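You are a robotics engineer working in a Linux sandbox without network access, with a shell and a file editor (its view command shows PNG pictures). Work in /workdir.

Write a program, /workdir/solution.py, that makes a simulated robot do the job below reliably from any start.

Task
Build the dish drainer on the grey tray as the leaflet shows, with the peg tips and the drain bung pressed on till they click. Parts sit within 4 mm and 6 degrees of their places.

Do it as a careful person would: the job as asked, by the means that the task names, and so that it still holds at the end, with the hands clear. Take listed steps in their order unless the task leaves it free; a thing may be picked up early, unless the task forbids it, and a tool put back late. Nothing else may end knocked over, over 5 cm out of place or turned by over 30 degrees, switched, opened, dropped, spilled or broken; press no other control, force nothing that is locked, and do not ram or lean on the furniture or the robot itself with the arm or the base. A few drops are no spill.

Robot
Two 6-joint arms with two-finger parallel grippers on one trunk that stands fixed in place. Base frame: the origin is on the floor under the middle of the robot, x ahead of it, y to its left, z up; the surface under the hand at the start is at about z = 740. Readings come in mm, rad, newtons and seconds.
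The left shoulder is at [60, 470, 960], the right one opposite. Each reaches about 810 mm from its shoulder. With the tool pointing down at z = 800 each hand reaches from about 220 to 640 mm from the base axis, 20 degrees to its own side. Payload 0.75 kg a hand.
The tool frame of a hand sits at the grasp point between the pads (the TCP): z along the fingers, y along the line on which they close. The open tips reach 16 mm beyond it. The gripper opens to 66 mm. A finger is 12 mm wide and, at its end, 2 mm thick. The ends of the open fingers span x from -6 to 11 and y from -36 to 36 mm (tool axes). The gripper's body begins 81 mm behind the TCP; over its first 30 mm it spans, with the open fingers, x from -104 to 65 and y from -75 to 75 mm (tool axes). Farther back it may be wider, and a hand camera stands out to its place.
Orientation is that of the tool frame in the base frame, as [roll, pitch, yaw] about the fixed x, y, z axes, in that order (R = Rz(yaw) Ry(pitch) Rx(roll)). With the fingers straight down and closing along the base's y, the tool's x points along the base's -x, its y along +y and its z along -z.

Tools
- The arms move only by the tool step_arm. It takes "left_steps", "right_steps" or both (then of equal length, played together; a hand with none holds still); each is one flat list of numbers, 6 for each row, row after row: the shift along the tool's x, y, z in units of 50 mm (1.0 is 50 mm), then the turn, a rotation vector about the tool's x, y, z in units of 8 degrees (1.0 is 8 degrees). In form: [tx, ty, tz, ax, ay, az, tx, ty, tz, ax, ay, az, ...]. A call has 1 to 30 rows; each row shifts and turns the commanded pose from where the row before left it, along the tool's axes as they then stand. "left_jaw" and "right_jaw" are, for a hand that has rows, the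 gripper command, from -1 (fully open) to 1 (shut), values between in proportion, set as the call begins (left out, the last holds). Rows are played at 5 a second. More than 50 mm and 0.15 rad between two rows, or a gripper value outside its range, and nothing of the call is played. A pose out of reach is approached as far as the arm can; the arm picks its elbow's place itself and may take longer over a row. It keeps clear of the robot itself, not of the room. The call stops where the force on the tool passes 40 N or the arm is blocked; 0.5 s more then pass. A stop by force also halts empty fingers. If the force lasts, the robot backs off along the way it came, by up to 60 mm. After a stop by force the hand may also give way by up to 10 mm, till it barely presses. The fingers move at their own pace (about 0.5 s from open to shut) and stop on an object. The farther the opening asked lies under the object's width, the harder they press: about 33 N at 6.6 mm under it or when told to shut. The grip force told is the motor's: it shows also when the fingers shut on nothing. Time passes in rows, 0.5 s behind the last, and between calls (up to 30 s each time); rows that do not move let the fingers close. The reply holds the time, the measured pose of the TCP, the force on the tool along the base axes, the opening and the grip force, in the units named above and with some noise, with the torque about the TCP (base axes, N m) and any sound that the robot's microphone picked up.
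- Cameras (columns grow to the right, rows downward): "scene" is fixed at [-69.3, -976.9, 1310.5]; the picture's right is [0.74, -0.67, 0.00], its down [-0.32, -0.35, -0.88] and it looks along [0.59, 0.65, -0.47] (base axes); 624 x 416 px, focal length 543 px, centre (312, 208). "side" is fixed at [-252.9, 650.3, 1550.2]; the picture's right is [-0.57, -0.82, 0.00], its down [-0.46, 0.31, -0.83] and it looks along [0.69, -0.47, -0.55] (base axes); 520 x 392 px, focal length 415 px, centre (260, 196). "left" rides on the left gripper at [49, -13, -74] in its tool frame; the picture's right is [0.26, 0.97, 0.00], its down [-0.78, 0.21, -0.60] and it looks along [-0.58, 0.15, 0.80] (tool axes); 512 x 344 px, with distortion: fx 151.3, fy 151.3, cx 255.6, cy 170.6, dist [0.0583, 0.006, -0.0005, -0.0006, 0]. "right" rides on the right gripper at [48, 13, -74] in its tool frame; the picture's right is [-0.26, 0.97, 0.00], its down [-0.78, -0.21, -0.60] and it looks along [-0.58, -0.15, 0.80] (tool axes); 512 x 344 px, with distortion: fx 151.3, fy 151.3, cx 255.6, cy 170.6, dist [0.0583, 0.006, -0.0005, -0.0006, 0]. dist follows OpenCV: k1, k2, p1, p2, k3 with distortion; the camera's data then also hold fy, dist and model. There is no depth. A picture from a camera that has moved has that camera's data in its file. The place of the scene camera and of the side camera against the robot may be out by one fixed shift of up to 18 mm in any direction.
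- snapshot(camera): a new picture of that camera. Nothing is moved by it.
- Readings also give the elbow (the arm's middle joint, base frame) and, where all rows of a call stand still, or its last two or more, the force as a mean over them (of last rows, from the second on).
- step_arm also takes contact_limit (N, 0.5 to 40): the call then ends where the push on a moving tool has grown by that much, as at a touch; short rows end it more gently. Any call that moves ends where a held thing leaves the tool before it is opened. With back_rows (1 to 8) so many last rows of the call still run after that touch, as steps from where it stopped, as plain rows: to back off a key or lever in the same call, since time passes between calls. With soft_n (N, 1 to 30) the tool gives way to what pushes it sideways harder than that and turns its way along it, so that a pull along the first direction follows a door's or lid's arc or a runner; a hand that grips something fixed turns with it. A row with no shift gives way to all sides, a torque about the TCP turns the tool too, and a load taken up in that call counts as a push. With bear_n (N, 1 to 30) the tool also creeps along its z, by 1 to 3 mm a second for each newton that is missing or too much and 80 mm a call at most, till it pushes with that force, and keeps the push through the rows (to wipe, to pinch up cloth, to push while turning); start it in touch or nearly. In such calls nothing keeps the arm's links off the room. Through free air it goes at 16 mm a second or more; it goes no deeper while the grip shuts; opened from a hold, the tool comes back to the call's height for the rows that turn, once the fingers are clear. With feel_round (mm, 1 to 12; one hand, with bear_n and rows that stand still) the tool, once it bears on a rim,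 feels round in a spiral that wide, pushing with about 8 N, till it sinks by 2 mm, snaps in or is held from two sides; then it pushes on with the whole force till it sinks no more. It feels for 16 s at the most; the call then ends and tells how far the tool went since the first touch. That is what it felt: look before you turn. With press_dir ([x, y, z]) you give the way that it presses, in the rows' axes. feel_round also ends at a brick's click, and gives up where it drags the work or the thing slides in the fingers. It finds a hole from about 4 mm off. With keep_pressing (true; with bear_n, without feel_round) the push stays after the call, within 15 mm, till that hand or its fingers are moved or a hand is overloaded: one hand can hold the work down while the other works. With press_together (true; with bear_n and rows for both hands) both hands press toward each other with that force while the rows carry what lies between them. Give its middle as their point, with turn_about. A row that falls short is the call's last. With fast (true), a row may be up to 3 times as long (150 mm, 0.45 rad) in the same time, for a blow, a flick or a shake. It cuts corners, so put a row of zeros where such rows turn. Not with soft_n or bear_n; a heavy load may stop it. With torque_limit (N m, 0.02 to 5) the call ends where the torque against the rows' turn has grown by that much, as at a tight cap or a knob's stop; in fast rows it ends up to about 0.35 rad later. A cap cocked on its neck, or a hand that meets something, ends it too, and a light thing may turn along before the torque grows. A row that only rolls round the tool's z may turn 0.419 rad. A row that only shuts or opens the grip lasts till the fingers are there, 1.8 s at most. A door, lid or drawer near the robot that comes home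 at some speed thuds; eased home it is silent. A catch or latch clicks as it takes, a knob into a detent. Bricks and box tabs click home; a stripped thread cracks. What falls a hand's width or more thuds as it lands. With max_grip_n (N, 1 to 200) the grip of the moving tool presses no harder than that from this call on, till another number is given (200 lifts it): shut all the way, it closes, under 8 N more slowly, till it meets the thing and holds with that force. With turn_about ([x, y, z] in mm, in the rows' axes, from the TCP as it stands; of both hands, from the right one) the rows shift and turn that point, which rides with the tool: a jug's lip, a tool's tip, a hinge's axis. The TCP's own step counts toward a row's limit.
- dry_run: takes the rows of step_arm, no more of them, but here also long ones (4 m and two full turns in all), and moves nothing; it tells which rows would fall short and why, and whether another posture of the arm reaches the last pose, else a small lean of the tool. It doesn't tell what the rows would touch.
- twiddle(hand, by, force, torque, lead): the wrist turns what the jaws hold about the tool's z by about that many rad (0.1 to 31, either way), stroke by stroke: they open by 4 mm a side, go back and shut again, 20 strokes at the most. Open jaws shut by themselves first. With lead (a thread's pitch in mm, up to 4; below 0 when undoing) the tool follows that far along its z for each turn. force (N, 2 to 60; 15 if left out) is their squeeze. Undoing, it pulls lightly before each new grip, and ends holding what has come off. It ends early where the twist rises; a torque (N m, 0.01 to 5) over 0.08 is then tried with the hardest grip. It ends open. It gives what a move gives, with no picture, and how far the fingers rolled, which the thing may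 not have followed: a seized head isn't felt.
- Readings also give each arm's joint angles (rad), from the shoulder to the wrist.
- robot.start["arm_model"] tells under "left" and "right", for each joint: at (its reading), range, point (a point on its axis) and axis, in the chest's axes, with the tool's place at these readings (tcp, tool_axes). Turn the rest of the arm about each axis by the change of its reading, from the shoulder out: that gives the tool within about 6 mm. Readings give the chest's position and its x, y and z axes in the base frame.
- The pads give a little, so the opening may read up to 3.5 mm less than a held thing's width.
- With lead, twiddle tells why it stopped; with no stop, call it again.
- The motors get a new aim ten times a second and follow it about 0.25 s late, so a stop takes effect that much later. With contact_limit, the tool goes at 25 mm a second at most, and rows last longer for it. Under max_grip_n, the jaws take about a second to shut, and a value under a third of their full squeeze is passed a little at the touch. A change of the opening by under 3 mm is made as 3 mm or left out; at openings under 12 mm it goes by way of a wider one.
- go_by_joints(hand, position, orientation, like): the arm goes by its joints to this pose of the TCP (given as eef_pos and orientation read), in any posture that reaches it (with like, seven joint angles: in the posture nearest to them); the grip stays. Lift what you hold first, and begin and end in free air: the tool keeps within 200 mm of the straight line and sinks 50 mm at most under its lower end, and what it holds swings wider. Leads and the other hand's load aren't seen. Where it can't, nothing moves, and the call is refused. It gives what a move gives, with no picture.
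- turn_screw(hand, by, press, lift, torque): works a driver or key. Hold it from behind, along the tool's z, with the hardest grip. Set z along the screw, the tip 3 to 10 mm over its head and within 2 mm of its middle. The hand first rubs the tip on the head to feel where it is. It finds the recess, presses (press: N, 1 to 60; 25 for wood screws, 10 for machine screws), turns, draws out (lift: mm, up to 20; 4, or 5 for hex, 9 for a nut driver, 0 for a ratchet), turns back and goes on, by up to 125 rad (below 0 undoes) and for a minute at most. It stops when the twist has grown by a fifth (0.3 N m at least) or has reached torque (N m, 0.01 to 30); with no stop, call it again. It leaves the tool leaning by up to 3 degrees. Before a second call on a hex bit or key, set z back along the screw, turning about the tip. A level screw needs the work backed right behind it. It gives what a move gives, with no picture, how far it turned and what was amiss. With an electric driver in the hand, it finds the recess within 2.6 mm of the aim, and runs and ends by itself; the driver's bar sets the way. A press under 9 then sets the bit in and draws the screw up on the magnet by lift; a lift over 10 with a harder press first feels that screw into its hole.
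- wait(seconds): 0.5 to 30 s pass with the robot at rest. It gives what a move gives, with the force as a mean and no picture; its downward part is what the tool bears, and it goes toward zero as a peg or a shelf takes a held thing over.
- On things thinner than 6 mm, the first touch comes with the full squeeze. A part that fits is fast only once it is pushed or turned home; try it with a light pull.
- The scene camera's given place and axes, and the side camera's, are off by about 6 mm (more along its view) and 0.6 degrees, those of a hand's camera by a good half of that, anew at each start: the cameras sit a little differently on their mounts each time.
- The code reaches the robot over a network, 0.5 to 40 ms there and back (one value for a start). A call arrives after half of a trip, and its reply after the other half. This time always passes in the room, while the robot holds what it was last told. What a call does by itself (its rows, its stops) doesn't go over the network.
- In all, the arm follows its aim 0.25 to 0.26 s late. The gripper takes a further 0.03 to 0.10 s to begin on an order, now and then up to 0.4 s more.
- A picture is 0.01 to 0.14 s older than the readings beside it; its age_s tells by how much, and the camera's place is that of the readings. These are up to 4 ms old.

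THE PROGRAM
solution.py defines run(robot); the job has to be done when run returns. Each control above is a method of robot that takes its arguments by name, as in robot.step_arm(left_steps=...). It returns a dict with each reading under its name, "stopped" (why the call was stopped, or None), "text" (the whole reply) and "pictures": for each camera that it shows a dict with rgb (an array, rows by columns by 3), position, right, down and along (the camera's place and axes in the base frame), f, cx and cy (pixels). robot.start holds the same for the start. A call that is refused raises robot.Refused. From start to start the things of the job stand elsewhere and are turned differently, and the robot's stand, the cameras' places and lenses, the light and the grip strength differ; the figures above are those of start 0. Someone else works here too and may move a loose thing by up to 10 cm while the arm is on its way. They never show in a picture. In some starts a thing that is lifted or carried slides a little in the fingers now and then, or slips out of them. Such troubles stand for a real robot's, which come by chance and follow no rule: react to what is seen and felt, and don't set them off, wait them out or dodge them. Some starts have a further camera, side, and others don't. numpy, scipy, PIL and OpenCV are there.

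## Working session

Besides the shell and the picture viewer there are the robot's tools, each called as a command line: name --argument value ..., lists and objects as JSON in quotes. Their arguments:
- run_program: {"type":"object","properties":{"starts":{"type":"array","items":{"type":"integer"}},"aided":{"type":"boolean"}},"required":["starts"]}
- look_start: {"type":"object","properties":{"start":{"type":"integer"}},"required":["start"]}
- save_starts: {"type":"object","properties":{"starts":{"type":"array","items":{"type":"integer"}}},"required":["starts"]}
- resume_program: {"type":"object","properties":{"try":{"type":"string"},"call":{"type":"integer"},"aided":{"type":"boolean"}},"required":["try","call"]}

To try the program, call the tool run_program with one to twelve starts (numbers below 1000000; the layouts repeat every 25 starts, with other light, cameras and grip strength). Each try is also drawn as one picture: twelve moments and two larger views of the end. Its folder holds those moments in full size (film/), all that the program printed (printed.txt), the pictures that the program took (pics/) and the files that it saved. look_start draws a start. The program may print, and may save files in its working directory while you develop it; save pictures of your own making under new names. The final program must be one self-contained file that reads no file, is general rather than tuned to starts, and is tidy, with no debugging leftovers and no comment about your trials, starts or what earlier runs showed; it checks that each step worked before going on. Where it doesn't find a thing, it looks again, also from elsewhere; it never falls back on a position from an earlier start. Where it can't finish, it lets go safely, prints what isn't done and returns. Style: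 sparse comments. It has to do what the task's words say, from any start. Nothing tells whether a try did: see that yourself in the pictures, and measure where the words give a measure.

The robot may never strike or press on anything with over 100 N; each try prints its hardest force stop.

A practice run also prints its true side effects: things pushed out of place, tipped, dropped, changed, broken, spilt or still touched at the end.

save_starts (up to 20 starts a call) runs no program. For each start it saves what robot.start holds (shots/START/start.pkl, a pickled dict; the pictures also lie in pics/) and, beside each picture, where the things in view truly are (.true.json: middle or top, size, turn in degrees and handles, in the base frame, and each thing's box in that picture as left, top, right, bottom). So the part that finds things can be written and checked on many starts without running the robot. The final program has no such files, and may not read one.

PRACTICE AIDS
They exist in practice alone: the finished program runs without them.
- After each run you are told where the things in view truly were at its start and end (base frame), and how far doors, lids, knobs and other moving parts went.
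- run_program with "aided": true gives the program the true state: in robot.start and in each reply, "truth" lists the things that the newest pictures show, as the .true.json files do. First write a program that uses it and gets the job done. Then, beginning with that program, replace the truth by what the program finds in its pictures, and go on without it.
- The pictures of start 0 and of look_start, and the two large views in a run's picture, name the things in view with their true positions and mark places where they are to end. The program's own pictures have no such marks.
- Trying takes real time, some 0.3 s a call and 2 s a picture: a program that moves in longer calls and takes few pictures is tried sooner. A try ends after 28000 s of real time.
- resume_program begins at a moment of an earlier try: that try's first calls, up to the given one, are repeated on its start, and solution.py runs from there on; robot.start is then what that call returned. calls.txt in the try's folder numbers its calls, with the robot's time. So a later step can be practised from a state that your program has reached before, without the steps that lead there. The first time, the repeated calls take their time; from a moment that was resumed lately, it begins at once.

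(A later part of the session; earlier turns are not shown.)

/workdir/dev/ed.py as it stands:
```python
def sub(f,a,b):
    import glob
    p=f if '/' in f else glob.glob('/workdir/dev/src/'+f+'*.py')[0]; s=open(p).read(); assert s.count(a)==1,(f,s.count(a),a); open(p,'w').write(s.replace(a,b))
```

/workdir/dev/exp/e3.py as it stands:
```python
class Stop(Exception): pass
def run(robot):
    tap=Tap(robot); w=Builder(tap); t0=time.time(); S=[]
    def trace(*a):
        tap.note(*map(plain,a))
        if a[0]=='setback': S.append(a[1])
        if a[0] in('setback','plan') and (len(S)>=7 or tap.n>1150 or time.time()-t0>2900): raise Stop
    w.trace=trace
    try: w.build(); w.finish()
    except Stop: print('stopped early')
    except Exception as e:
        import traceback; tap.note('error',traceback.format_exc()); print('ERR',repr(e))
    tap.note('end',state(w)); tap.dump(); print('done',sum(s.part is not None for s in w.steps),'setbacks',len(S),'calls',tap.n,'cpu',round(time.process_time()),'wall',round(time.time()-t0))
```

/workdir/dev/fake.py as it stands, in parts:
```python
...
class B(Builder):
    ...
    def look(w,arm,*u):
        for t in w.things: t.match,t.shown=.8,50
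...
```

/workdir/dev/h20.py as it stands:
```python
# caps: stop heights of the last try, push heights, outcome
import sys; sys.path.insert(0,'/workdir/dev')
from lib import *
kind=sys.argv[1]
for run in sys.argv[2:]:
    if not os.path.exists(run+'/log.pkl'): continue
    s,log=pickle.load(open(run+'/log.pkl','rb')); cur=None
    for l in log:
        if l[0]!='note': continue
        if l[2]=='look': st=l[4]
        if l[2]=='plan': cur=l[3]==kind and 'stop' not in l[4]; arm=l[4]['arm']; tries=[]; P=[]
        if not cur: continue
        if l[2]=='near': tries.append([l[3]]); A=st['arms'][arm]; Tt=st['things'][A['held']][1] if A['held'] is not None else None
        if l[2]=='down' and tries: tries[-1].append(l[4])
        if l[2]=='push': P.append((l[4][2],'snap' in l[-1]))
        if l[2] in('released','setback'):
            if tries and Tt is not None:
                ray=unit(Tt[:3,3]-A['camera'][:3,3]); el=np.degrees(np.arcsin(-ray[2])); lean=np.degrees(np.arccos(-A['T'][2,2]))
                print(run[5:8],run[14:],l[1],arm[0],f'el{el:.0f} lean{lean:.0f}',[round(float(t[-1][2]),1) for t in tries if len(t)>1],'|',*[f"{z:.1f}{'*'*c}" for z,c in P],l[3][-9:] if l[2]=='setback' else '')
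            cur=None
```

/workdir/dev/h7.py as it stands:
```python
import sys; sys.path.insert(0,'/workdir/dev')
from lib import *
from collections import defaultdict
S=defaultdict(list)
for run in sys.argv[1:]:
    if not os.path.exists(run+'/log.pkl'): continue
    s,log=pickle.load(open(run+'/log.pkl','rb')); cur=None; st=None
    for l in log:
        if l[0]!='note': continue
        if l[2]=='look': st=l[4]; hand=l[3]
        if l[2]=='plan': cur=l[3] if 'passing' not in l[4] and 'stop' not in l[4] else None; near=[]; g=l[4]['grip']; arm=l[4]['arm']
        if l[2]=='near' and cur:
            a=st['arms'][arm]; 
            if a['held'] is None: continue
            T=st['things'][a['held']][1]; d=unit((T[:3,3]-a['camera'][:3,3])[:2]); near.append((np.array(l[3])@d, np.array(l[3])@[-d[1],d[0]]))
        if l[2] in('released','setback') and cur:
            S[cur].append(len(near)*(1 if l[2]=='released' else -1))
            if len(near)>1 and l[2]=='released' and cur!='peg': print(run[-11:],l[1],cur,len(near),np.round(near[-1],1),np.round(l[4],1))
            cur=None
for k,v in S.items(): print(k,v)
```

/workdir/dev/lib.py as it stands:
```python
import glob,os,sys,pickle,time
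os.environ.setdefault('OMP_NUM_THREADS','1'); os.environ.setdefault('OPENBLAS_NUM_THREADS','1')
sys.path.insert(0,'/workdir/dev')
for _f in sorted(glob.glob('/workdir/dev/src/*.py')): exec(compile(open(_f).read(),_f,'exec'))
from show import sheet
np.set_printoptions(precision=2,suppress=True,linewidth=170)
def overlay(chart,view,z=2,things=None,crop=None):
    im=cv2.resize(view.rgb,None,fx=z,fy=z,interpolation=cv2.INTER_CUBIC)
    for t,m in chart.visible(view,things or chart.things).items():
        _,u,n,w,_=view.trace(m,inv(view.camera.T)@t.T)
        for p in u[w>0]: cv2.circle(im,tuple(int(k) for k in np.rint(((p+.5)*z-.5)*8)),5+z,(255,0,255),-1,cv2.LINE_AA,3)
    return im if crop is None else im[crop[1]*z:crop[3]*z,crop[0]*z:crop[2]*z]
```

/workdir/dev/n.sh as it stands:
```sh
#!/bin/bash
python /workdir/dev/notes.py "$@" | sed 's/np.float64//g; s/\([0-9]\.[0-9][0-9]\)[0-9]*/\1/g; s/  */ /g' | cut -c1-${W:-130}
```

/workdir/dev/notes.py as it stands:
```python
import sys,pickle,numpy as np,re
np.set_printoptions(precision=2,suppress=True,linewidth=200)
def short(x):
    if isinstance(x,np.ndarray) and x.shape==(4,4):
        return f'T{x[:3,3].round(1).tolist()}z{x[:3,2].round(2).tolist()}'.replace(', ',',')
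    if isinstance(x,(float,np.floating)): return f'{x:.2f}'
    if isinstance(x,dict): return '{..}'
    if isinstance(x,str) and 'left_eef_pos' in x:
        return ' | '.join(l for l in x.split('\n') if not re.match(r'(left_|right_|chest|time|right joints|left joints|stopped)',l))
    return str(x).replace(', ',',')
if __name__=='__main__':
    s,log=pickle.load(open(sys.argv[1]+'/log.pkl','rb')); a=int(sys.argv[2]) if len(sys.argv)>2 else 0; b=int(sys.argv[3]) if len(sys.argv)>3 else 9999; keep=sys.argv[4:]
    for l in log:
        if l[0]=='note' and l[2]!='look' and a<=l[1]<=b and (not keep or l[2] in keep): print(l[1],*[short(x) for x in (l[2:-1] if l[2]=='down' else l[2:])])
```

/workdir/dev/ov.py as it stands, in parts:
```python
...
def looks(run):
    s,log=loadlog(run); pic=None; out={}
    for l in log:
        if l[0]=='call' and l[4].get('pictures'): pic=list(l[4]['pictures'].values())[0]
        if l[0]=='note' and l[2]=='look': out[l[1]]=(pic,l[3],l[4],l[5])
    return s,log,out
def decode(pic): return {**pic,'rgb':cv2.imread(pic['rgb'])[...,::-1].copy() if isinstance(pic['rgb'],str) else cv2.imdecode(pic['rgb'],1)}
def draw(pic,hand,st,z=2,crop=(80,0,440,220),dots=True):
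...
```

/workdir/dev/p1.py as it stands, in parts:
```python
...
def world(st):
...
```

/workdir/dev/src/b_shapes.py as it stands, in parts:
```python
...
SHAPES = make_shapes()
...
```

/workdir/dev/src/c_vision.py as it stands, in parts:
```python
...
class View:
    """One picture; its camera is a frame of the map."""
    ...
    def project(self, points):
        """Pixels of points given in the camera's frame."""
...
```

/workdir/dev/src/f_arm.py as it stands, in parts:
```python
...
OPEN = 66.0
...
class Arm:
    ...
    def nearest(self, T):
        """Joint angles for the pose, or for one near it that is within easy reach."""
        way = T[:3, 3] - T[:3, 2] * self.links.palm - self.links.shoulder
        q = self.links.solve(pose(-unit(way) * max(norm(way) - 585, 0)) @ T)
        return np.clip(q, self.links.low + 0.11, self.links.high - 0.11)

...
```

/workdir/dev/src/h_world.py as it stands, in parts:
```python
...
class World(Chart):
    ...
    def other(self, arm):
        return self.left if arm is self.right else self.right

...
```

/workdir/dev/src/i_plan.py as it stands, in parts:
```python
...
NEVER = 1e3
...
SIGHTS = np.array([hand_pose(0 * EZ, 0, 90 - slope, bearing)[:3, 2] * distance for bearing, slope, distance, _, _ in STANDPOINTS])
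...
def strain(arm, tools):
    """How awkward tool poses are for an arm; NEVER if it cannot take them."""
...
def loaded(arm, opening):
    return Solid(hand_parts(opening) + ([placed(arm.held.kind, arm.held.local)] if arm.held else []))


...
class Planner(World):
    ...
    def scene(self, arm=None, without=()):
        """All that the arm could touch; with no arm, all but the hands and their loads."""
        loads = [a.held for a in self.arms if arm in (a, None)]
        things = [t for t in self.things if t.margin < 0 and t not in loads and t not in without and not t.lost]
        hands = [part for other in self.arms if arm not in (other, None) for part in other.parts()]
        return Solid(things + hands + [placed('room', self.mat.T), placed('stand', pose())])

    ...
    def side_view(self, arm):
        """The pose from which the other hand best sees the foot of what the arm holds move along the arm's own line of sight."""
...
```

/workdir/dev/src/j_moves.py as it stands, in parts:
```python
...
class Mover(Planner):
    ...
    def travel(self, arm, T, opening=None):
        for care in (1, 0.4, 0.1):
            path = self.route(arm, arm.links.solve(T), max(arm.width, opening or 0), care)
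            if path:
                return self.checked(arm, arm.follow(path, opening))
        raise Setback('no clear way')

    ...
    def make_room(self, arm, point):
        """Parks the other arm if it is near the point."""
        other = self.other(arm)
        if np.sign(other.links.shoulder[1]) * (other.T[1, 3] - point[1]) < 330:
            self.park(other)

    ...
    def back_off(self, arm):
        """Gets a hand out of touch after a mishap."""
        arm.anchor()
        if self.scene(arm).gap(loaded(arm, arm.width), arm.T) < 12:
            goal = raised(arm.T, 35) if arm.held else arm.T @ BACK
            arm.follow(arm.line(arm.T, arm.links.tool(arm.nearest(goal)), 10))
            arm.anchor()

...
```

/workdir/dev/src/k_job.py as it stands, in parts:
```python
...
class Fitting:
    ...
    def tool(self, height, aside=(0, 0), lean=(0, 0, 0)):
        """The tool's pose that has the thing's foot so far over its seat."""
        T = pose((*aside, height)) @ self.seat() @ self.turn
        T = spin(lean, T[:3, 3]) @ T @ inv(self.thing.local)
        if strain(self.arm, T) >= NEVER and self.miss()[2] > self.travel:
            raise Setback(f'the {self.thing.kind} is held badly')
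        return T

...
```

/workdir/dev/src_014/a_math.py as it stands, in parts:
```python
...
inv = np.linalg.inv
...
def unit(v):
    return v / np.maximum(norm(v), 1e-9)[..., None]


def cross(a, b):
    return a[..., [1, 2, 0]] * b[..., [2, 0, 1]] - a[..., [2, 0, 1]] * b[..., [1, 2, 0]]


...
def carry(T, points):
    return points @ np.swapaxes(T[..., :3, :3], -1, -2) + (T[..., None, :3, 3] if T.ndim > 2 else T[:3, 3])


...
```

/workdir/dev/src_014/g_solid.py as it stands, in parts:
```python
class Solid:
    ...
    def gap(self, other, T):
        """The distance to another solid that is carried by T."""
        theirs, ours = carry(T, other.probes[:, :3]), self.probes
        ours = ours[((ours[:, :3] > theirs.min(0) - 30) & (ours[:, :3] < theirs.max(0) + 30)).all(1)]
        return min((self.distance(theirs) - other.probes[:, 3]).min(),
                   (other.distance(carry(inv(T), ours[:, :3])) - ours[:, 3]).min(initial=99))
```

View /workdir/dev/v/a.png

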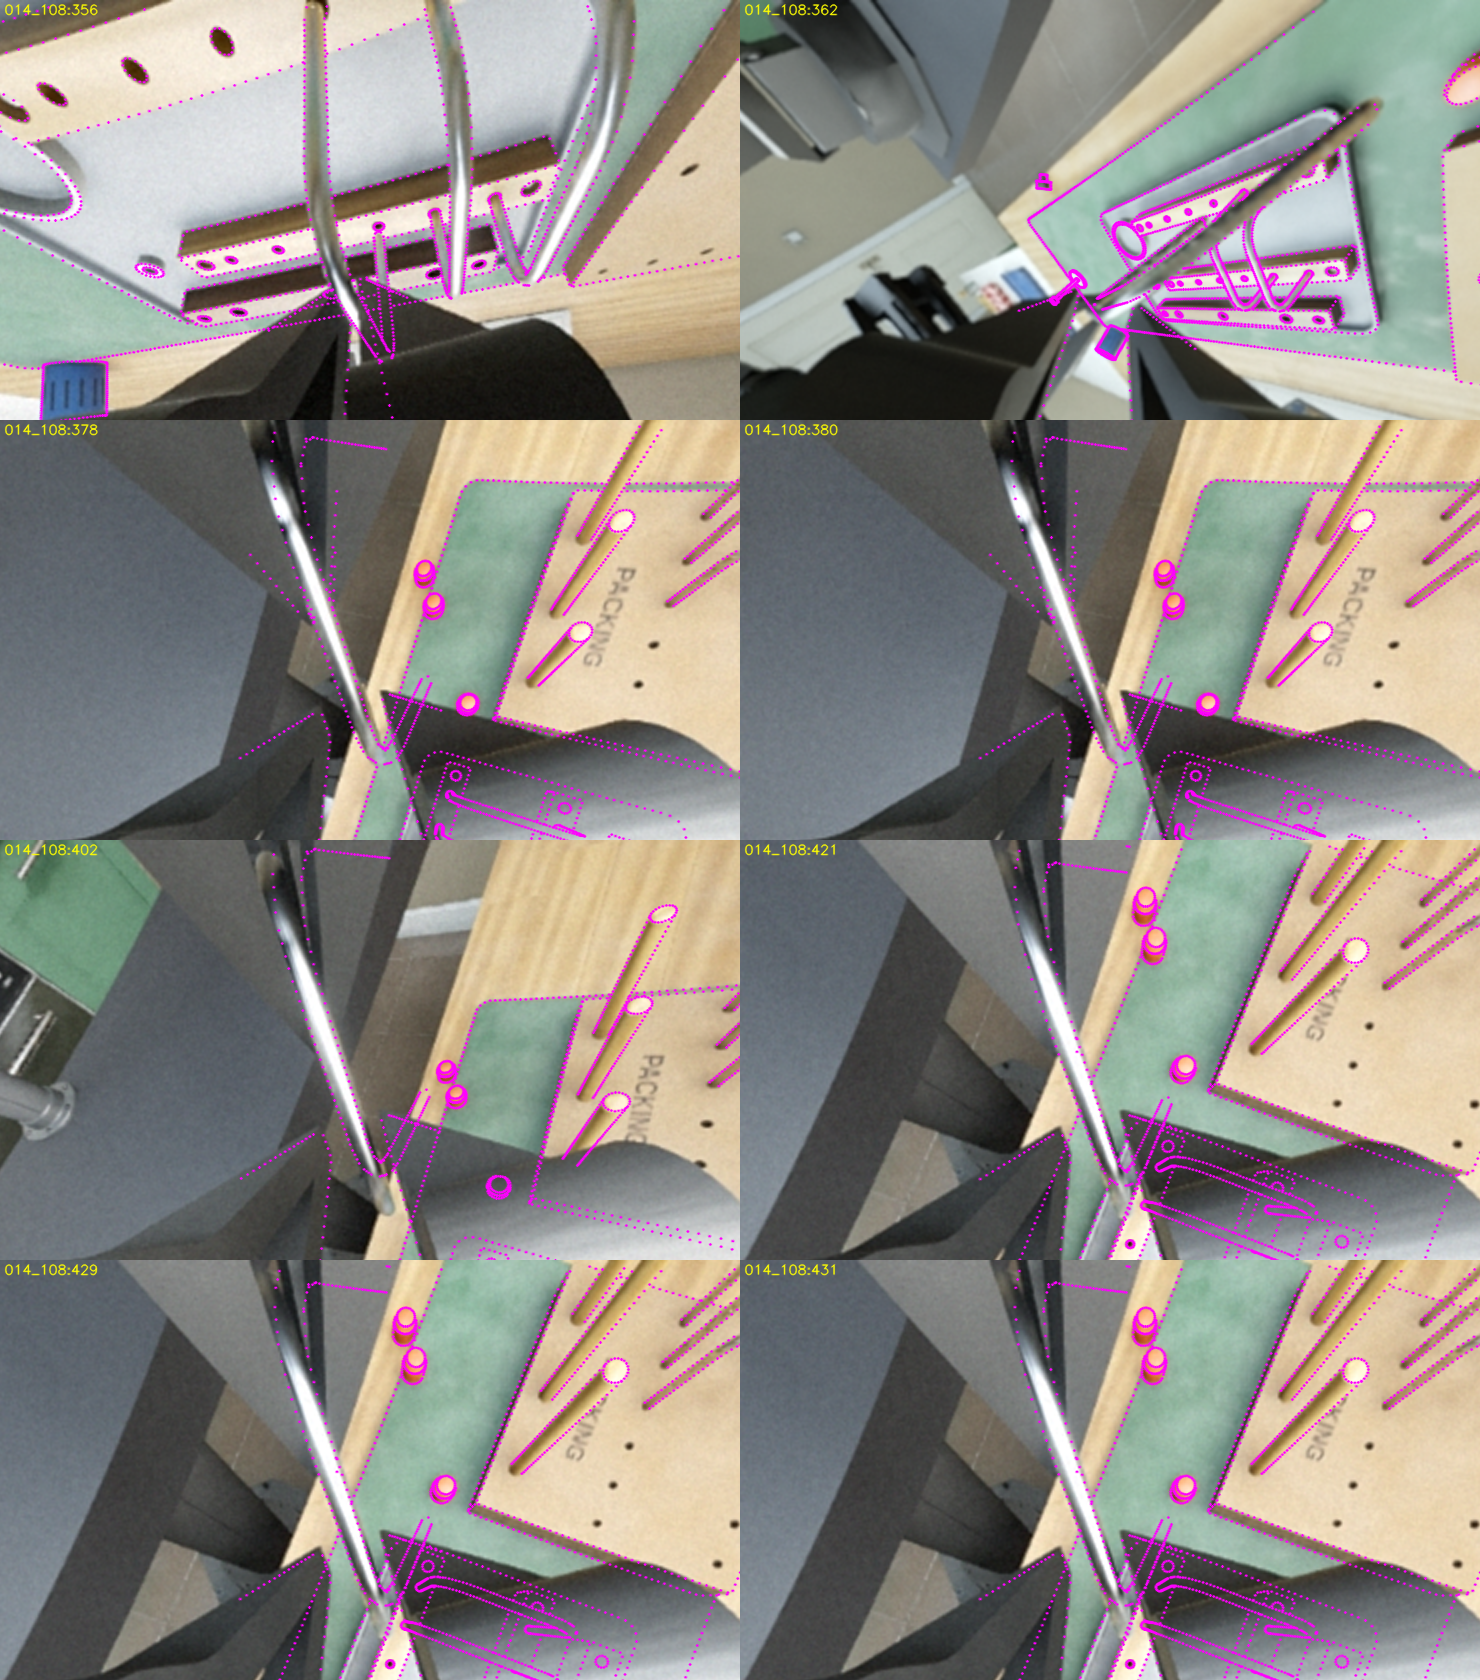

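```bash
cd /workdir; cat > dev/ed18.py <<'E'
from ed import sub
sub('j_', '''    def tour(self, arm, poses, look, alone=True):
        """Goes to those poses that it can, and returns what look gives at each."""
        views = []
        for T in poses:
            T = arm.links.tool(arm.nearest(T))
            try:
                if alone:
                    self.make_room(arm, T[:3, 3])
                if strain(arm, T) < NEVER and self.scene(arm).gap(loaded(arm, OPEN), T) > 15:
                    self.travel(arm, T, None if arm.held else OPEN)
                    views.append(look())
            except Setback:
                self.back_off(arm)
        return views
''', '''    def visit(self, arm, T):
        """Goes to a pose for a look; tells if it could."""
        if strain(arm, T) < NEVER and self.scene(arm).gap(loaded(arm, OPEN), T) > 15:
            try:
                self.travel(arm, T, None if arm.held else OPEN)
                return True
            except Setback:
                self.back_off(arm)
        return False

    def call_viewer(self, arm):
        """Brings the other hand up to watch the arm's load, since one camera cannot tell well how far off a thing is."""
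        T = self.side_view(arm)
        return self.other(arm) if T is not None and self.visit(self.other(arm), T) else None

    def tour(self, arm, poses, look):
        """Goes to those poses that it can, and returns what look gives at each."""
        views = []
        for T in poses:
            T = arm.links.tool(arm.nearest(T))
            with contextlib.suppress(Setback):
                self.make_room(arm, T[:3, 3])
                if self.visit(arm, T):
                    views.append(look())
        return views
''')
sub('k_', '''
    def call_viewer(self):
        """Brings the other hand's camera up, since one camera cannot tell well how far off a thing is."""
        T = self.world.side_view(self.arm)
        if T is not None and self.world.tour(self.world.other(self.arm), [T], list, alone=False):
            self.viewer = self.world.other(self.arm)
''', '')
sub('k_', "            self.call_viewer()\n", "            self.viewer = world.call_viewer(self.arm)\n")
sub('k_', """        self.look(giver, thing)
        self.travel(taker,""", """        self.look(giver, thing)
        if self.whim and thing.kind == 'hoop' and self.call_viewer(giver):
            self.look(taker, thing)
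        self.travel(taker,""")
sub('i_', """        blind = unit((point - arm.camera.T[:3, 3]) * [1, 1, 0])
""", """        across = unit(np.cross(thing.T[:3, 2], point - arm.camera.T[:3, 3]))
        blind = np.cross(across, thing.T[:3, 2])
""")
sub('i_', "(np.abs(cross(SIGHTS, blind)[:, 2]) + 1)", "(np.abs(SIGHTS @ across) + 1)")
E
python dev/ed18.py; tail -qn1 runs/014*/printed.txt; python dev/fake.py 7 | cut -c1-400; python dev/build.py dev/exp/log.py dev/exp/e3.py; rm -rf dev/src_015; cp -r dev/src dev/src_015
```

```text
done 18 setbacks 2 calls 994 cpu 189 wall 2111
done 18 setbacks 4 calls 1202 cpu 203 wall 2611
done 14 setbacks 7 calls 983 cpu 190 wall 2054
done 15 setbacks 7 calls 1155 cpu 273 wall 2458
done 18 setbacks 3 calls 736 cpu 147 wall 1609
done 12 setbacks 7 calls 823 cpu 162 wall 1763
done 14 setbacks 6 calls 1210 cpu 196 wall 2536
done 18 setbacks 3 calls 1075 cpu 181 wall 2213
7 hr:R0 hr:R0 pr:R0 h:R7 (2.9 e12 d230 s36.7) h:R8 (2.9 e12 d230 s36.7) h:R10 (4.6 e26 d180 s16.7) h:L>11 h:R6 (5.6 e26 d290 s7.0) h:L>11 h:R6 (5.9 e26 d290 s7.0) h:L>11 h:R6 (5.9 e26 d230 s14.7) p:R0 p:R1 p:R3 t:R1 (3.2 e12 d230 s5.9) t:R3 (14.0) t:R4 (14.0) b:R0 (14.0) c:R1 s:R0 pending 0 calls 482 rows 2380 35s
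```

run_program --starts '[143,146,135,131,125,138,136,145,149,141]'

```text
start 143: the program ran to its end; ended at 1406 s after 968 calls; force stops 0; side effects: none; picture: runs/015_start143/film.png
truly, at the start (base frame, mm): drainer tray middle [437.0, -250.0, 761.0], turned 89.0 degrees; hoop rail middle [470.0, -465.0, 761.0], turned 0.0 degrees; hoop rail middle [470.0, -521.0, 761.0], turned 0.0 degrees; peg rail middle [470.0, -579.0, 762.0], turned 0.0 degrees; plate hoop middle [556.0, 135.0, 800.0], turned -90.0 degrees; plate hoop middle [556.0, 101.0, 800.0], turned -90.0 degrees; plate hoop middle [556.0, 67.0, 800.0], turned -90.0 degrees; plate hoop middle [556.0, 33.0, 800.0], turned -90.0 degrees; plate hoop middle [556.0, -1.0, 800.0], turned -90.0 degrees; plate hoop middle [556.0, -35.0, 800.0], turned -90.0 degrees; glass peg middle [430.0, 115.0, 813.0], turned -90.0 degrees; glass peg middle [430.0, 50.0, 813.0], turned -90.0 degrees; glass peg middle [430.0, -15.0, 813.0], turned -90.0 degrees; cutlery cup middle [601.0, -659.0, 786.0], turned 77.0 degrees; lift out strainer middle [381.0, -640.0, 795.0], turned -154.0 degrees; peg tip middle [293.0, 89.0, 749.0], turned 90.0 degrees
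truly, at the end (base frame, mm): drainer tray middle [437.0, -252.0, 761.0], turned 89.0 degrees; hoop rail middle [417.0, -287.0, 766.0], turned 89.0 degrees; hoop rail middle [513.0, -289.0, 766.0], turned 89.0 degrees; peg rail middle [357.0, -250.0, 767.0], turned 89.0 degrees; plate hoop middle [464.0, -375.0, 801.0], turned -91.0 degrees; plate hoop middle [464.0, -338.0, 801.0], turned -91.0 degrees; plate hoop middle [465.0, -304.0, 801.0], turned -91.0 degrees; plate hoop middle [465.0, -270.0, 801.0], turned -92.0 degrees; plate hoop middle [466.0, -239.0, 801.0], turned -91.0 degrees; plate hoop middle [466.0, -205.0, 801.0], turned -91.0 degrees; glass peg middle [357.0, -335.0, 814.0], turned -45.0 degrees; glass peg middle [357.0, -249.0, 814.0], turned -49.0 degrees; glass peg middle [359.0, -165.0, 814.0], turned -138.0 degrees; cutlery cup middle [601.0, -659.0, 786.0], turned 77.0 degrees; lift out strainer middle [381.0, -640.0, 795.0], turned -154.0 degrees; peg tip middle [357.0, -335.0, 870.0], turned 164.0 degrees
stopped early
done 15 setbacks 7 calls 968 cpu 281 wall 2337

start 146: the program ran to its end; ended at 691 s after 393 calls; force stops 0; side effects: drainer hoop3 is still touched; picture: runs/015_start146/film.png
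truly, at the start (base frame, mm): drainer tray middle [473.0, -158.0, 761.0], turned -91.0 degrees; hoop rail middle [471.0, -363.0, 761.0], turned -1.0 degrees; hoop rail middle [293.0, -325.0, 751.0], turned -90.0 degrees; peg rail middle [469.0, -477.0, 762.0], turned -1.0 degrees; plate hoop middle [564.0, 235.0, 800.0], turned -91.0 degrees; plate hoop middle [564.0, 202.0, 800.0], turned -91.0 degrees; plate hoop middle [564.0, 168.0, 800.0], turned -91.0 degrees; plate hoop middle [563.0, 134.0, 800.0], turned -91.0 degrees; plate hoop middle [563.0, 100.0, 800.0], turned -91.0 degrees; plate hoop middle [562.0, 66.0, 800.0], turned -91.0 degrees; glass peg middle [438.0, 217.0, 813.0], turned -91.0 degrees; glass peg middle [437.0, 152.0, 813.0], turned -91.0 degrees; glass peg middle [437.0, 87.0, 813.0], turned -91.0 degrees; cutlery cup middle [653.0, -562.0, 782.0], turned -51.0 degrees; lift out strainer middle [312.0, -564.0, 795.0], turned -17.0 degrees; peg tip middle [328.0, 169.0, 759.0], turned 51.0 degrees
truly, at the end (base frame, mm): drainer tray middle [471.0, -157.0, 761.0], turned -91.0 degrees; hoop rail middle [491.0, -122.0, 766.0], turned -91.0 degrees; hoop rail middle [395.0, -121.0, 766.0], turned -91.0 degrees; peg rail middle [551.0, -158.0, 767.0], turned -91.0 degrees; plate hoop middle [564.0, 235.0, 800.0], turned -91.0 degrees; plate hoop middle [564.0, 201.0, 800.0], turned -91.0 degrees; plate hoop middle [564.0, 167.0, 800.0], turned -91.0 degrees; plate hoop middle [338.0, -89.0, 919.0], turned 158.0 degrees; plate hoop middle [443.0, -70.0, 801.0], turned 89.0 degrees; plate hoop middle [444.0, -36.0, 801.0], turned 90.0 degrees; glass peg middle [438.0, 217.0, 813.0], turned -91.0 degrees; glass peg middle [437.0, 152.0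, 813.0], turned -91.0 degrees; glass peg middle [437.0, 87.0, 813.0], turned -91.0 degrees; cutlery cup middle [653.0, -562.0, 782.0], turned -50.0 degrees; lift out strainer middle [312.0, -564.0, 795.0], turned -17.0 degrees; peg tip middle [328.0, 169.0, 759.0], turned 51.0 degrees
stopped early
done 5 setbacks 7 calls 393 cpu 152 wall 1076

start 135: the program ran to its end; ended at 1667 s after 1143 calls; force stops 0; side effects: drainer tip2 is still touched; picture: runs/015_start135/film.png
truly, at the start (base frame, mm): drainer tray middle [477.0, -266.0, 761.0], turned -90.0 degrees; hoop rail middle [276.0, -279.0, 751.0], turned 87.0 degrees; hoop rail middle [504.0, -535.0, 761.0], turned 177.0 degrees; peg rail middle [478.0, -585.0, 762.0], turned 0.0 degrees; plate hoop middle [561.0, 129.0, 800.0], turned -90.0 degrees; plate hoop middle [561.0, 95.0, 800.0], turned -90.0 degrees; plate hoop middle [562.0, 61.0, 800.0], turned -90.0 degrees; plate hoop middle [562.0, 27.0, 800.0], turned -90.0 degrees; plate hoop middle [562.0, -7.0, 800.0], turned -90.0 degrees; plate hoop middle [562.0, -41.0, 800.0], turned -90.0 degrees; glass peg middle [435.0, 109.0, 813.0], turned -90.0 degrees; glass peg middle [436.0, 44.0, 813.0], turned -90.0 degrees; glass peg middle [436.0, -21.0, 813.0], turned -90.0 degrees; cutlery cup middle [640.0, -666.0, 786.0], turned -71.0 degrees; lift out strainer middle [410.0, -662.0, 795.0], turned -3.0 degrees; peg tip middle [317.0, -72.0, 759.0], turned 167.0 degrees
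truly, at the end (base frame, mm): drainer tray middle [470.0, -263.0, 761.0], turned -88.0 degrees; hoop rail middle [392.0, -230.0, 766.0], turned 91.0 degrees; hoop rail middle [488.0, -227.0, 766.0], turned -89.0 degrees; peg rail middle [550.0, -262.0, 767.0], turned 92.0 degrees; plate hoop middle [442.0, -314.0, 801.0], turned -88.0 degrees; plate hoop middle [442.0, -280.0, 801.0], turned -88.0 degrees; plate hoop middle [441.0, -243.0, 801.0], turned -88.0 degrees; plate hoop middle [440.0, -211.0, 801.0], turned -89.0 degrees; plate hoop middle [439.0, -177.0, 801.0], turned -89.0 degrees; plate hoop middle [438.0, -143.0, 801.0], turned -89.0 degrees; glass peg middle [552.0, -347.0, 814.0], turned -85.0 degrees; glass peg middle [408.0, -607.0, 756.0], turned 39.0 degrees; glass peg middle [547.0, -177.0, 814.0], turned -89.0 degrees; cutlery cup middle [640.0, -667.0, 786.0], turned -71.0 degrees; lift out strainer middle [349.0, -636.0, 795.0], turned -2.0 degrees; peg tip middle [547.0, -177.0, 870.0], turned -76.0 degrees
stopped early
done 13 setbacks 7 calls 1143 cpu 254 wall 2531

start 131: the program ran to its end; ended at 1512 s after 1199 calls; force stops 4, the hardest at 47 N; side effects: none; picture: runs/015_start131/film.png
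truly, at the start (base frame, mm): drainer tray middle [432.0, -70.0, 761.0], turned -172.0 degrees; hoop rail middle [422.0, -319.0, 761.0], turned 1.0 degrees; hoop rail middle [424.0, -375.0, 761.0], turned 1.0 degrees; peg rail middle [425.0, -433.0, 762.0], turned 1.0 degrees; plate hoop middle [493.0, 283.0, 800.0], turned -89.0 degrees; plate hoop middle [494.0, 249.0, 800.0], turned -89.0 degrees; plate hoop middle [495.0, 215.0, 800.0], turned -89.0 degrees; plate hoop middle [495.0, 181.0, 800.0], turned -89.0 degrees; plate hoop middle [496.0, 147.0, 800.0], turned -89.0 degrees; plate hoop middle [497.0, 113.0, 800.0], turned -89.0 degrees; glass peg middle [367.0, 260.0, 813.0], turned -89.0 degrees; glass peg middle [369.0, 195.0, 813.0], turned -89.0 degrees; glass peg middle [371.0, 130.0, 813.0], turned -89.0 degrees; cutlery cup middle [527.0, -506.0, 786.0], turned -89.0 degrees; lift out strainer middle [279.0, -495.0, 795.0], turned 158.0 degrees; peg tip middle [267.0, 228.0, 759.0], turned -162.0 degrees
truly, at the end (base frame, mm): drainer tray middle [422.0, -86.0, 761.0], turned -175.0 degrees; hoop rail middle [460.0, -102.0, 766.0], turned -175.0 degrees; hoop rail middle [452.0, -6.0, 766.0], turned -176.0 degrees; peg rail middle [429.0, -166.0, 767.0], turned 5.0 degrees; plate hoop middle [372.0, -61.0, 801.0], turned -175.0 degrees; plate hoop middle [403.0, -58.0, 801.0], turned -175.0 degrees; plate hoop middle [439.0, -55.0, 801.0], turned -175.0 degrees; plate hoop middle [473.0, -53.0, 801.0], turned -175.0 degrees; plate hoop middle [510.0, -51.0, 801.0], turned -175.0 degrees; plate hoop middle [540.0, -48.0, 801.0], turned 5.0 degrees; glass peg middle [345.0, -173.0, 814.0], turned -28.0 degrees; glass peg middle [428.0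, -166.0, 814.0], turned -23.0 degrees; glass peg middle [514.0, -159.0, 814.0], turned -163.0 degrees; cutlery cup middle [298.0, -38.0, 791.0], turned -25.0 degrees; lift out strainer middle [297.0, -38.0, 804.0], turned 10.0 degrees; peg tip middle [428.0, -166.0, 870.0], turned 21.0 degrees
done 18 setbacks 4 calls 1199 cpu 198 wall 2435

start 125: the program ran to its end; ended at 1418 s after 1003 calls; force stops 0; side effects: none; picture: runs/015_start125/film.png
truly, at the start (base frame, mm): drainer tray middle [470.0, -260.0, 761.0], turned -90.0 degrees; hoop rail middle [470.0, -465.0, 761.0], turned 0.0 degrees; hoop rail middle [470.0, -521.0, 761.0], turned 0.0 degrees; peg rail middle [470.0, -579.0, 762.0], turned 0.0 degrees; plate hoop middle [556.0, 135.0, 800.0], turned -90.0 degrees; plate hoop middle [556.0, 101.0, 800.0], turned -90.0 degrees; plate hoop middle [556.0, 67.0, 800.0], turned -90.0 degrees; plate hoop middle [556.0, 33.0, 800.0], turned -90.0 degrees; plate hoop middle [556.0, -1.0, 800.0], turned -90.0 degrees; plate hoop middle [556.0, -35.0, 800.0], turned -90.0 degrees; glass peg middle [430.0, 115.0, 813.0], turned -90.0 degrees; glass peg middle [430.0, 50.0, 813.0], turned -90.0 degrees; glass peg middle [430.0, -15.0, 813.0], turned -90.0 degrees; cutlery cup middle [625.0, -664.0, 786.0], turned 60.0 degrees; lift out strainer middle [482.0, -671.0, 795.0], turned 29.0 degrees; peg tip middle [384.0, -56.0, 759.0], turned -99.0 degrees
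truly, at the end (base frame, mm): drainer tray middle [465.0, -262.0, 761.0], turned -90.0 degrees; hoop rail middle [389.0, -227.0, 766.0], turned 89.0 degrees; hoop rail middle [485.0, -227.0, 766.0], turned 90.0 degrees; peg rail middle [545.0, -263.0, 767.0], turned 90.0 degrees; plate hoop middle [436.0, -312.0, 801.0], turned -89.0 degrees; plate hoop middle [437.0, -278.0, 801.0], turned -90.0 degrees; plate hoop middle [437.0, -244.0, 801.0], turned -90.0 degrees; plate hoop middle [437.0, -210.0, 801.0], turned 90.0 degrees; plate hoop middle [438.0, -176.0, 801.0], turned -90.0 degrees; plate hoop middle [438.0, -141.0, 801.0], turned -90.0 degrees; glass peg middle [544.0, -349.0, 814.0], turned -75.0 degrees; glass peg middle [544.0, -263.0, 814.0], turned -76.0 degrees; glass peg middle [545.0, -178.0, 814.0], turned -104.0 degrees; cutlery cup middle [407.0, -380.0, 791.0], turned 30.0 degrees; lift out strainer middle [408.0, -380.0, 804.0], turned 74.0 degrees; peg tip middle [544.0, -263.0, 870.0], turned -46.0 degrees
done 18 setbacks 0 calls 1003 cpu 270 wall 2247

start 138: the program ran to its end; ended at 2008 s after 1167 calls; force stops 0; side effects: drainer hoop0 is still touched; picture: runs/015_start138/film.png
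truly, at the start (base frame, mm): drainer tray middle [440.0, -194.0, 761.0], turned 1.0 degrees; hoop rail middle [470.0, -365.0, 761.0], turned 0.0 degrees; hoop rail middle [281.0, -523.0, 751.0], turned -90.0 degrees; peg rail middle [470.0, -479.0, 762.0], turned 0.0 degrees; plate hoop middle [556.0, 235.0, 800.0], turned -90.0 degrees; plate hoop middle [556.0, 201.0, 800.0], turned -90.0 degrees; plate hoop middle [556.0, 167.0, 800.0], turned -90.0 degrees; plate hoop middle [556.0, 133.0, 800.0], turned -90.0 degrees; plate hoop middle [556.0, 99.0, 800.0], turned -90.0 degrees; plate hoop middle [556.0, 65.0, 800.0], turned -90.0 degrees; glass peg middle [430.0, 215.0, 813.0], turned -90.0 degrees; glass peg middle [430.0, 150.0, 813.0], turned -90.0 degrees; glass peg middle [430.0, 85.0, 813.0], turned -90.0 degrees; cutlery cup middle [613.0, -545.0, 786.0], turned -97.0 degrees; lift out strainer middle [470.0, -555.0, 795.0], turned -90.0 degrees; peg tip middle [316.0, 147.0, 759.0], turned 10.0 degrees
truly, at the end (base frame, mm): drainer tray middle [438.0, -195.0, 761.0], turned 1.0 degrees; hoop rail middle [404.0, -272.0, 766.0], turned 1.0 degrees; hoop rail middle [401.0, -176.0, 766.0], turned -179.0 degrees; peg rail middle [436.0, -115.0, 767.0], turned 1.0 degrees; plate hoop middle [345.0, 6.0, 963.0], turned -130.0 degrees; plate hoop middle [351.0, -226.0, 801.0], turned -179.0 degrees; plate hoop middle [388.0, -224.0, 801.0], turned -179.0 degrees; plate hoop middle [421.0, -223.0, 801.0], turned 1.0 degrees; plate hoop middle [454.0, -222.0, 801.0], turned 1.0 degrees; plate hoop middle [487.0, -221.0, 801.0], turned -179.0 degrees; glass peg middle [428.0, 212.0, 813.0], turned -89.0 degrees; glass peg middle [429.0, 147.0,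 813.0], turned -89.0 degrees; glass peg middle [430.0, 82.0, 813.0], turned -90.0 degrees; cutlery cup middle [613.0, -545.0, 786.0], turned -97.0 degrees; lift out strainer middle [470.0, -555.0, 795.0], turned -90.0 degrees; peg tip middle [316.0, 147.0, 759.0], turned 10.0 degrees
stopped early
done 8 setbacks 1 calls 1167 cpu 323 wall 2618

start 136: the program ran to its end; ended at 1478 s after 1063 calls; force stops 0; side effects: none; picture: runs/015_start136/film.png
truly, at the start (base frame, mm): drainer tray middle [530.0, -156.0, 761.0], turned 179.0 degrees; hoop rail middle [546.0, -320.0, 761.0], turned 2.0 degrees; hoop rail middle [548.0, -376.0, 761.0], turned 2.0 degrees; peg rail middle [550.0, -434.0, 762.0], turned 2.0 degrees; plate hoop middle [609.0, 282.0, 800.0], turned -88.0 degrees; plate hoop middle [610.0, 249.0, 800.0], turned -88.0 degrees; plate hoop middle [612.0, 215.0, 800.0], turned -88.0 degrees; plate hoop middle [613.0, 181.0, 800.0], turned -88.0 degrees; plate hoop middle [614.0, 147.0, 800.0], turned -88.0 degrees; plate hoop middle [616.0, 113.0, 800.0], turned -88.0 degrees; glass peg middle [484.0, 258.0, 813.0], turned -88.0 degrees; glass peg middle [486.0, 193.0, 813.0], turned -88.0 degrees; glass peg middle [489.0, 128.0, 813.0], turned -88.0 degrees; cutlery cup middle [593.0, -523.0, 786.0], turned 22.0 degrees; lift out strainer middle [399.0, -510.0, 795.0], turned 106.0 degrees; peg tip middle [373.0, 10.0, 759.0], turned 17.0 degrees
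truly, at the end (base frame, mm): drainer tray middle [531.0, -155.0, 761.0], turned 179.0 degrees; hoop rail middle [567.0, -176.0, 766.0], turned -1.0 degrees; hoop rail middle [569.0, -80.0, 766.0], turned -1.0 degrees; peg rail middle [529.0, -235.0, 767.0], turned -1.0 degrees; plate hoop middle [482.0, -125.0, 801.0], turned 179.0 degrees; plate hoop middle [518.0, -127.0, 801.0], turned -1.0 degrees; plate hoop middle [552.0, -128.0, 801.0], turned -1.0 degrees; plate hoop middle [585.0, -128.0, 801.0], turned 179.0 degrees; plate hoop middle [619.0, -129.0, 801.0], turned 179.0 degrees; plate hoop middle [654.0, -129.0, 801.0], turned 179.0 degrees; glass peg middle [444.0, -232.0, 814.0], turned 132.0 degrees; glass peg middle [530.0, -234.0, 814.0], turned 11.0 degrees; glass peg middle [614.0, -237.0, 814.0], turned -150.0 degrees; cutlery cup middle [415.0, -93.0, 791.0], turned 63.0 degrees; lift out strainer middle [415.0, -92.0, 804.0], turned 134.0 degrees; peg tip middle [614.0, -237.0, 870.0], turned -15.0 degrees
done 18 setbacks 0 calls 1063 cpu 183 wall 2336

start 145: the program ran to its end; ended at 1172 s after 890 calls; force stops 0; side effects: none; picture: runs/015_start145/film.png
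truly, at the start (base frame, mm): drainer tray middle [477.0, -207.0, 761.0], turned -173.0 degrees; hoop rail middle [428.0, -389.0, 761.0], turned 170.0 degrees; hoop rail middle [502.0, -506.0, 761.0], turned 176.0 degrees; peg rail middle [470.0, -579.0, 762.0], turned 0.0 degrees; plate hoop middle [556.0, 135.0, 800.0], turned -90.0 degrees; plate hoop middle [556.0, 101.0, 800.0], turned -90.0 degrees; plate hoop middle [556.0, 67.0, 800.0], turned -90.0 degrees; plate hoop middle [556.0, 33.0, 800.0], turned -90.0 degrees; plate hoop middle [556.0, -1.0, 800.0], turned -90.0 degrees; plate hoop middle [556.0, -35.0, 800.0], turned -90.0 degrees; glass peg middle [430.0, 115.0, 813.0], turned -90.0 degrees; glass peg middle [430.0, 50.0, 813.0], turned -90.0 degrees; glass peg middle [430.0, -15.0, 813.0], turned -90.0 degrees; cutlery cup middle [601.0, -674.0, 786.0], turned 60.0 degrees; lift out strainer middle [433.0, -663.0, 795.0], turned -93.0 degrees; peg tip middle [309.0, 78.0, 759.0], turned -107.0 degrees
truly, at the end (base frame, mm): drainer tray middle [475.0, -204.0, 761.0], turned -173.0 degrees; hoop rail middle [514.0, -219.0, 766.0], turned -173.0 degrees; hoop rail middle [501.0, -124.0, 766.0], turned 7.0 degrees; peg rail middle [484.0, -284.0, 767.0], turned 7.0 degrees; plate hoop middle [423.0, -182.0, 801.0], turned -172.0 degrees; plate hoop middle [457.0, -178.0, 801.0], turned -172.0 degrees; plate hoop middle [491.0, -174.0, 801.0], turned -172.0 degrees; plate hoop middle [525.0, -170.0, 801.0], turned -173.0 degrees; plate hoop middle [558.0, -166.0, 801.0], turned -173.0 degrees; plate hoop middle [594.0, -161.0, 801.0], turned -173.0 degrees; glass peg middle [400.0, -293.0, 814.0], turned 126.0 degrees; glass peg middle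 [485.0, -284.0, 814.0], turned -67.0 degrees; glass peg middle [569.0, -273.0, 814.0], turned -116.0 degrees; cutlery cup middle [351.0, -161.0, 791.0], turned 82.0 degrees; lift out strainer middle [350.0, -160.0, 804.0], turned -10.0 degrees; peg tip middle [400.0, -294.0, 870.0], turned 7.0 degrees
done 18 setbacks 1 calls 890 cpu 145 wall 1981

start 149: the program ran to its end; ended at 1519 s after 1186 calls; force stops 0; side effects: drainer peg2 is still touched; picture: runs/015_start149/film.png
truly, at the start (base frame, mm): drainer tray middle [463.0, -260.0, 761.0], turned -90.0 degrees; hoop rail middle [463.0, -465.0, 761.0], turned 0.0 degrees; hoop rail middle [277.0, -604.0, 751.0], turned -89.0 degrees; peg rail middle [462.0, -579.0, 762.0], turned 0.0 degrees; plate hoop middle [550.0, 135.0, 800.0], turned -90.0 degrees; plate hoop middle [550.0, 101.0, 800.0], turned -90.0 degrees; plate hoop middle [549.0, 67.0, 800.0], turned -90.0 degrees; plate hoop middle [549.0, 33.0, 800.0], turned -90.0 degrees; plate hoop middle [549.0, -1.0, 800.0], turned -90.0 degrees; plate hoop middle [549.0, -35.0, 800.0], turned -90.0 degrees; glass peg middle [424.0, 115.0, 813.0], turned -90.0 degrees; glass peg middle [423.0, 50.0, 813.0], turned -90.0 degrees; glass peg middle [423.0, -15.0, 813.0], turned -90.0 degrees; cutlery cup middle [582.0, -669.0, 786.0], turned 7.0 degrees; lift out strainer middle [370.0, -656.0, 795.0], turned 133.0 degrees; peg tip middle [334.0, -12.0, 759.0], turned 81.0 degrees
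truly, at the end (base frame, mm): drainer tray middle [456.0, -261.0, 761.0], turned -90.0 degrees; hoop rail middle [379.0, -226.0, 766.0], turned 90.0 degrees; hoop rail middle [475.0, -225.0, 766.0], turned -90.0 degrees; peg rail middle [536.0, -260.0, 767.0], turned 91.0 degrees; plate hoop middle [427.0, -311.0, 801.0], turned -90.0 degrees; plate hoop middle [427.0, -277.0, 801.0], turned -90.0 degrees; plate hoop middle [427.0, -243.0, 801.0], turned -90.0 degrees; plate hoop middle [427.0, -209.0, 801.0], turned -89.0 degrees; plate hoop middle [427.0, -174.0, 801.0], turned -90.0 degrees; plate hoop middle [427.0, -140.0, 801.0], turned -90.0 degrees; glass peg middle [423.0, 115.0, 813.0], turned -90.0 degrees; glass peg middle [424.0, 50.0, 813.0], turned -90.0 degrees; glass peg middle [535.0, -170.0, 838.0], turned -69.0 degrees; cutlery cup middle [582.0, -669.0, 786.0], turned 7.0 degrees; lift out strainer middle [449.0, -643.0, 795.0], turned 139.0 degrees; peg tip middle [334.0, -12.0, 759.0], turned 81.0 degrees
stopped early
done 9 setbacks 4 calls 1186 cpu 215 wall 2401

start 141: the program ran to its end; ended at 1452 s after 1155 calls; force stops 0; side effects: none; picture: runs/015_start141/film.png
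truly, at the start (base frame, mm): drainer tray middle [437.0, -269.0, 761.0], turned -87.0 degrees; hoop rail middle [411.0, -468.0, 761.0], turned -1.0 degrees; hoop rail middle [410.0, -524.0, 761.0], turned -1.0 degrees; peg rail middle [409.0, -582.0, 762.0], turned -1.0 degrees; plate hoop middle [504.0, 131.0, 800.0], turned -91.0 degrees; plate hoop middle [504.0, 97.0, 800.0], turned -91.0 degrees; plate hoop middle [503.0, 63.0, 800.0], turned -91.0 degrees; plate hoop middle [503.0, 29.0, 800.0], turned -91.0 degrees; plate hoop middle [502.0, -5.0, 800.0], turned -91.0 degrees; plate hoop middle [502.0, -39.0, 800.0], turned -91.0 degrees; glass peg middle [378.0, 112.0, 813.0], turned -91.0 degrees; glass peg middle [377.0, 47.0, 813.0], turned -91.0 degrees; glass peg middle [376.0, -18.0, 813.0], turned -91.0 degrees; cutlery cup middle [588.0, -664.0, 783.0], turned 77.0 degrees; lift out strainer middle [483.0, -654.0, 795.0], turned -80.0 degrees; peg tip middle [277.0, -173.0, 759.0], turned 4.0 degrees
truly, at the end (base frame, mm): drainer tray middle [434.0, -269.0, 761.0], turned -86.0 degrees; hoop rail middle [356.0, -238.0, 766.0], turned 93.0 degrees; hoop rail middle [452.0, -233.0, 766.0], turned 94.0 degrees; peg rail middle [513.0, -264.0, 767.0], turned 94.0 degrees; plate hoop middle [409.0, -320.0, 801.0], turned -87.0 degrees; plate hoop middle [408.0, -289.0, 801.0], turned -87.0 degrees; plate hoop middle [405.0, -252.0, 801.0], turned -87.0 degrees; plate hoop middle [403.0, -218.0, 801.0], turned -87.0 degrees; plate hoop middle [401.0, -184.0, 801.0], turned -87.0 degrees; plate hoop middle [398.0, -153.0, 801.0], turned 93.0 degrees; glass peg middle [518.0, -349.0, 814.0], turned -86.0 degrees; glass peg middle [513.0, -265.0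, 814.0], turned -130.0 degrees; glass peg middle [509.0, -180.0, 814.0], turned -117.0 degrees; cutlery cup middle [589.0, -664.0, 782.0], turned 76.0 degrees; lift out strainer middle [483.0, -654.0, 795.0], turned -80.0 degrees; peg tip middle [513.0, -265.0, 870.0], turned -40.0 degrees
stopped early
done 16 setbacks 4 calls 1155 cpu 244 wall 2428
```

```bash
cd /workdir; for r in runs/015*; do echo "== ${r:14}: $(W=60 dev/n.sh $r 0 2000 setback error | sed 's/setback //; s/the //' | tr '\n' ';')"; done; python dev/h7.py runs/015* | tail -8
```

```text
== 125: 
== 131: 122 hoop rail is not where it was;240 hoop rail did not go in;246 a move was stopped;258 a move was stopped;
== 135: 62 strainer is not where it was;77 peg rail is not where it was;497 hoop gave way in the fingers;642 hoop gave way in the fingers;794 hoop gave way in the fingers;1076 tip did not click;1143 tip did not click;
== 136: 
== 138: 294 grip missed the hoop;
== 141: 413 hoop did not go in;520 hoop did not go in;638 hoop did not go in;729 hoop did not go in;
== 143: 796 bung did not go in;801 bung slipped out;836 bung is not where it was;869 bung is not where it was;902 bung is not where it was;935 bung is not where it was;968 bung is not where it was;
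== 145: 590 holder is not where it was;
== 146: 338 hoop is held badly;348 no clear way;357 no clear way;366 no clear way;375 no clear way;384 no clear way;393 no clear way;
== 149: 476 hoop did not go in;561 hoop did not go in;1085 peg did not go in;1186 peg did not go in;
hoop rail [1, 1, 4, 0, -8, 2, 0, 2, 1, 1, 1, 1, 1, 1, 1, 1, 1, 1, 1, 1, 1, 2, 3]
peg rail [1, 1, 1, 1, 1, 1, 1, 1, 3, 1]
hoop [1, 1, 1, 8, 5, 4, 4, 2, 2, 5, 1, 1, 1, 5, 1, -1, 3, -2, -2, 1, 1, 1, 1, 3, 2, 1, 1, 1, 1, 1, 1, 1, 1, 1, 1, 1, -8, -8, -8, -8, 1, 4, 1, 1, 1, 1, 1, 1, 1, 4, 1, 2, 1, 4, 2, 1, -1, 1, 1, 1, -8, -8, 8, 8, 5]
peg [1, 1, 1, 1, 3, 1, 1, 1, 1, 1, 1, 1, 1, 1, 1, 1, 1, 1, 1, 1, 0, 2, -8, -8]
tip [2, 1, 1, 1, 1, 1, 1, -2, -1, 1, 1, 1, 1, 1, 1, 1, 1, 1, 1, 1, 1]
bung [2, 1, 2, 2, -8, 2]
cup [1, 1, 1, 1]
strainer [1, 1, 1, 1]
```

```bash
cd /workdir; cat > dev/z9.py <<'E'
# z9.py RUN:n ... : own look and witness look at/before call n, cropped round the held thing
import sys; sys.path.insert(0,'/workdir/dev')
from ov import *
rows=[]
for a in sys.argv[1:]:
    r,n=a.split(':'); n=int(n); s,log,L=looks(glob.glob('runs/'+r.replace('_','_start'))[0])
    ks=sorted(k for k in L if k<=n); st=L[ks[-1]][2]; holder=[h for h in st['arms'] if st['arms'][h]['held'] is not None][0]
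    kw=max(k for k in ks if L[k][1]!=holder); ko=max(k for k in ks if L[k][1]==holder and k<kw+2); im=[]
    for k,dots in ((ko,1),(kw,1),(kw,0)):
        pic,hand,st,_=L[k]; t=st['things'][st['arms'][holder]['held']]; v=View(decode(pic),SimpleNamespace(T=st['arms'][hand]['camera']))
        u=v.project(carry(inv(v.camera.T)@t[1],SHAPES[t[0]].marks[:,:3])).clip(0,(511,343)); lo,hi=u.min(0),u.max(0); R=int(min(max(hi-lo)*.5+float(os.environ.get('M',12)),170)); c=np.clip((lo+hi)/2,R,(512-R,344-R)).astype(int)
        z=max(1,int(np.ceil(230/R))); x=cv2.resize(draw(pic,hand,st,z,(c[0]-R,c[1]-R,c[0]+R,c[1]+R),dots),(460,460),interpolation=cv2.INTER_AREA)
        cv2.putText(x,f'{r[4:]}@{k} m{t[2]:.2f}',(4,14),0,.5,(255,255,0),1); im.append(x)
    rows.append(np.hstack(im))
cv2.imwrite('dev/v/a.png',np.vstack(rows)[...,::-1])
E
W=150 dev/n.sh runs/015_start141 300 420 plan side near down setback released | grep -v "down 19" | head -50; python dev/z9.py 015_141:335 015_141:346 015_149:400
```

```text
313 side 3.19 [300 26 180 325 65] 24.55
327 near [0. 0.] [ 0.41 0.09 24.42] 1.07
329 down 16.50 [ 0.27 1.42 19.65] [-0.6 -0.7 5.5]
335 near [0. 0.] [-0.12 0.06 25.08] 1.08
337 down 16.50 [ 0.75 1.82 19.94] [ 1. -1.7 7. ]
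347 near [-0.95 -1.29] [-0.72 -0.98 23.91] 1.05
349 down 16.50 [ 0.34 0.05 19.93] [ 1.9 -0.2 6.1]
361 near [0.95 1.29] [ 1.13 2.04 24.73] 1.03
363 down 16.50 [ 0.27 3.69 21.1 ] [-4.6 0.5 13.6]
373 near [ 0.64 -1.46] [ 0.81 -1.67 24.8 ] 1.00
375 down 16.50 [ 3.57 0.38 20.58] [-7. -0.3 10. ]
383 near [-0.64 1.46] [-0.39 1.12 24.54] 0.98
385 down 16.50 [ 2.53 2.56 21.21] [-7.2 -1.1 9.7]
397 near [-1.59 0.17] [-1.4 0.11 24.82] 0.96
399 down 16.50 [ 0.12 1.16 19.12] [-2.8 -0.3 6.8]
411 near [ 1.59 -0.17] [ 1.69 -0.42 24.64] 1.00
413 down 16.50 [ 4.02 2.18 20.95] [-6.5 -0.3 10.2]
413 setback the hoop did not go in
417 plan hoop {..}
420 side 3.42 [300 26 180 325 65] 23.86
```

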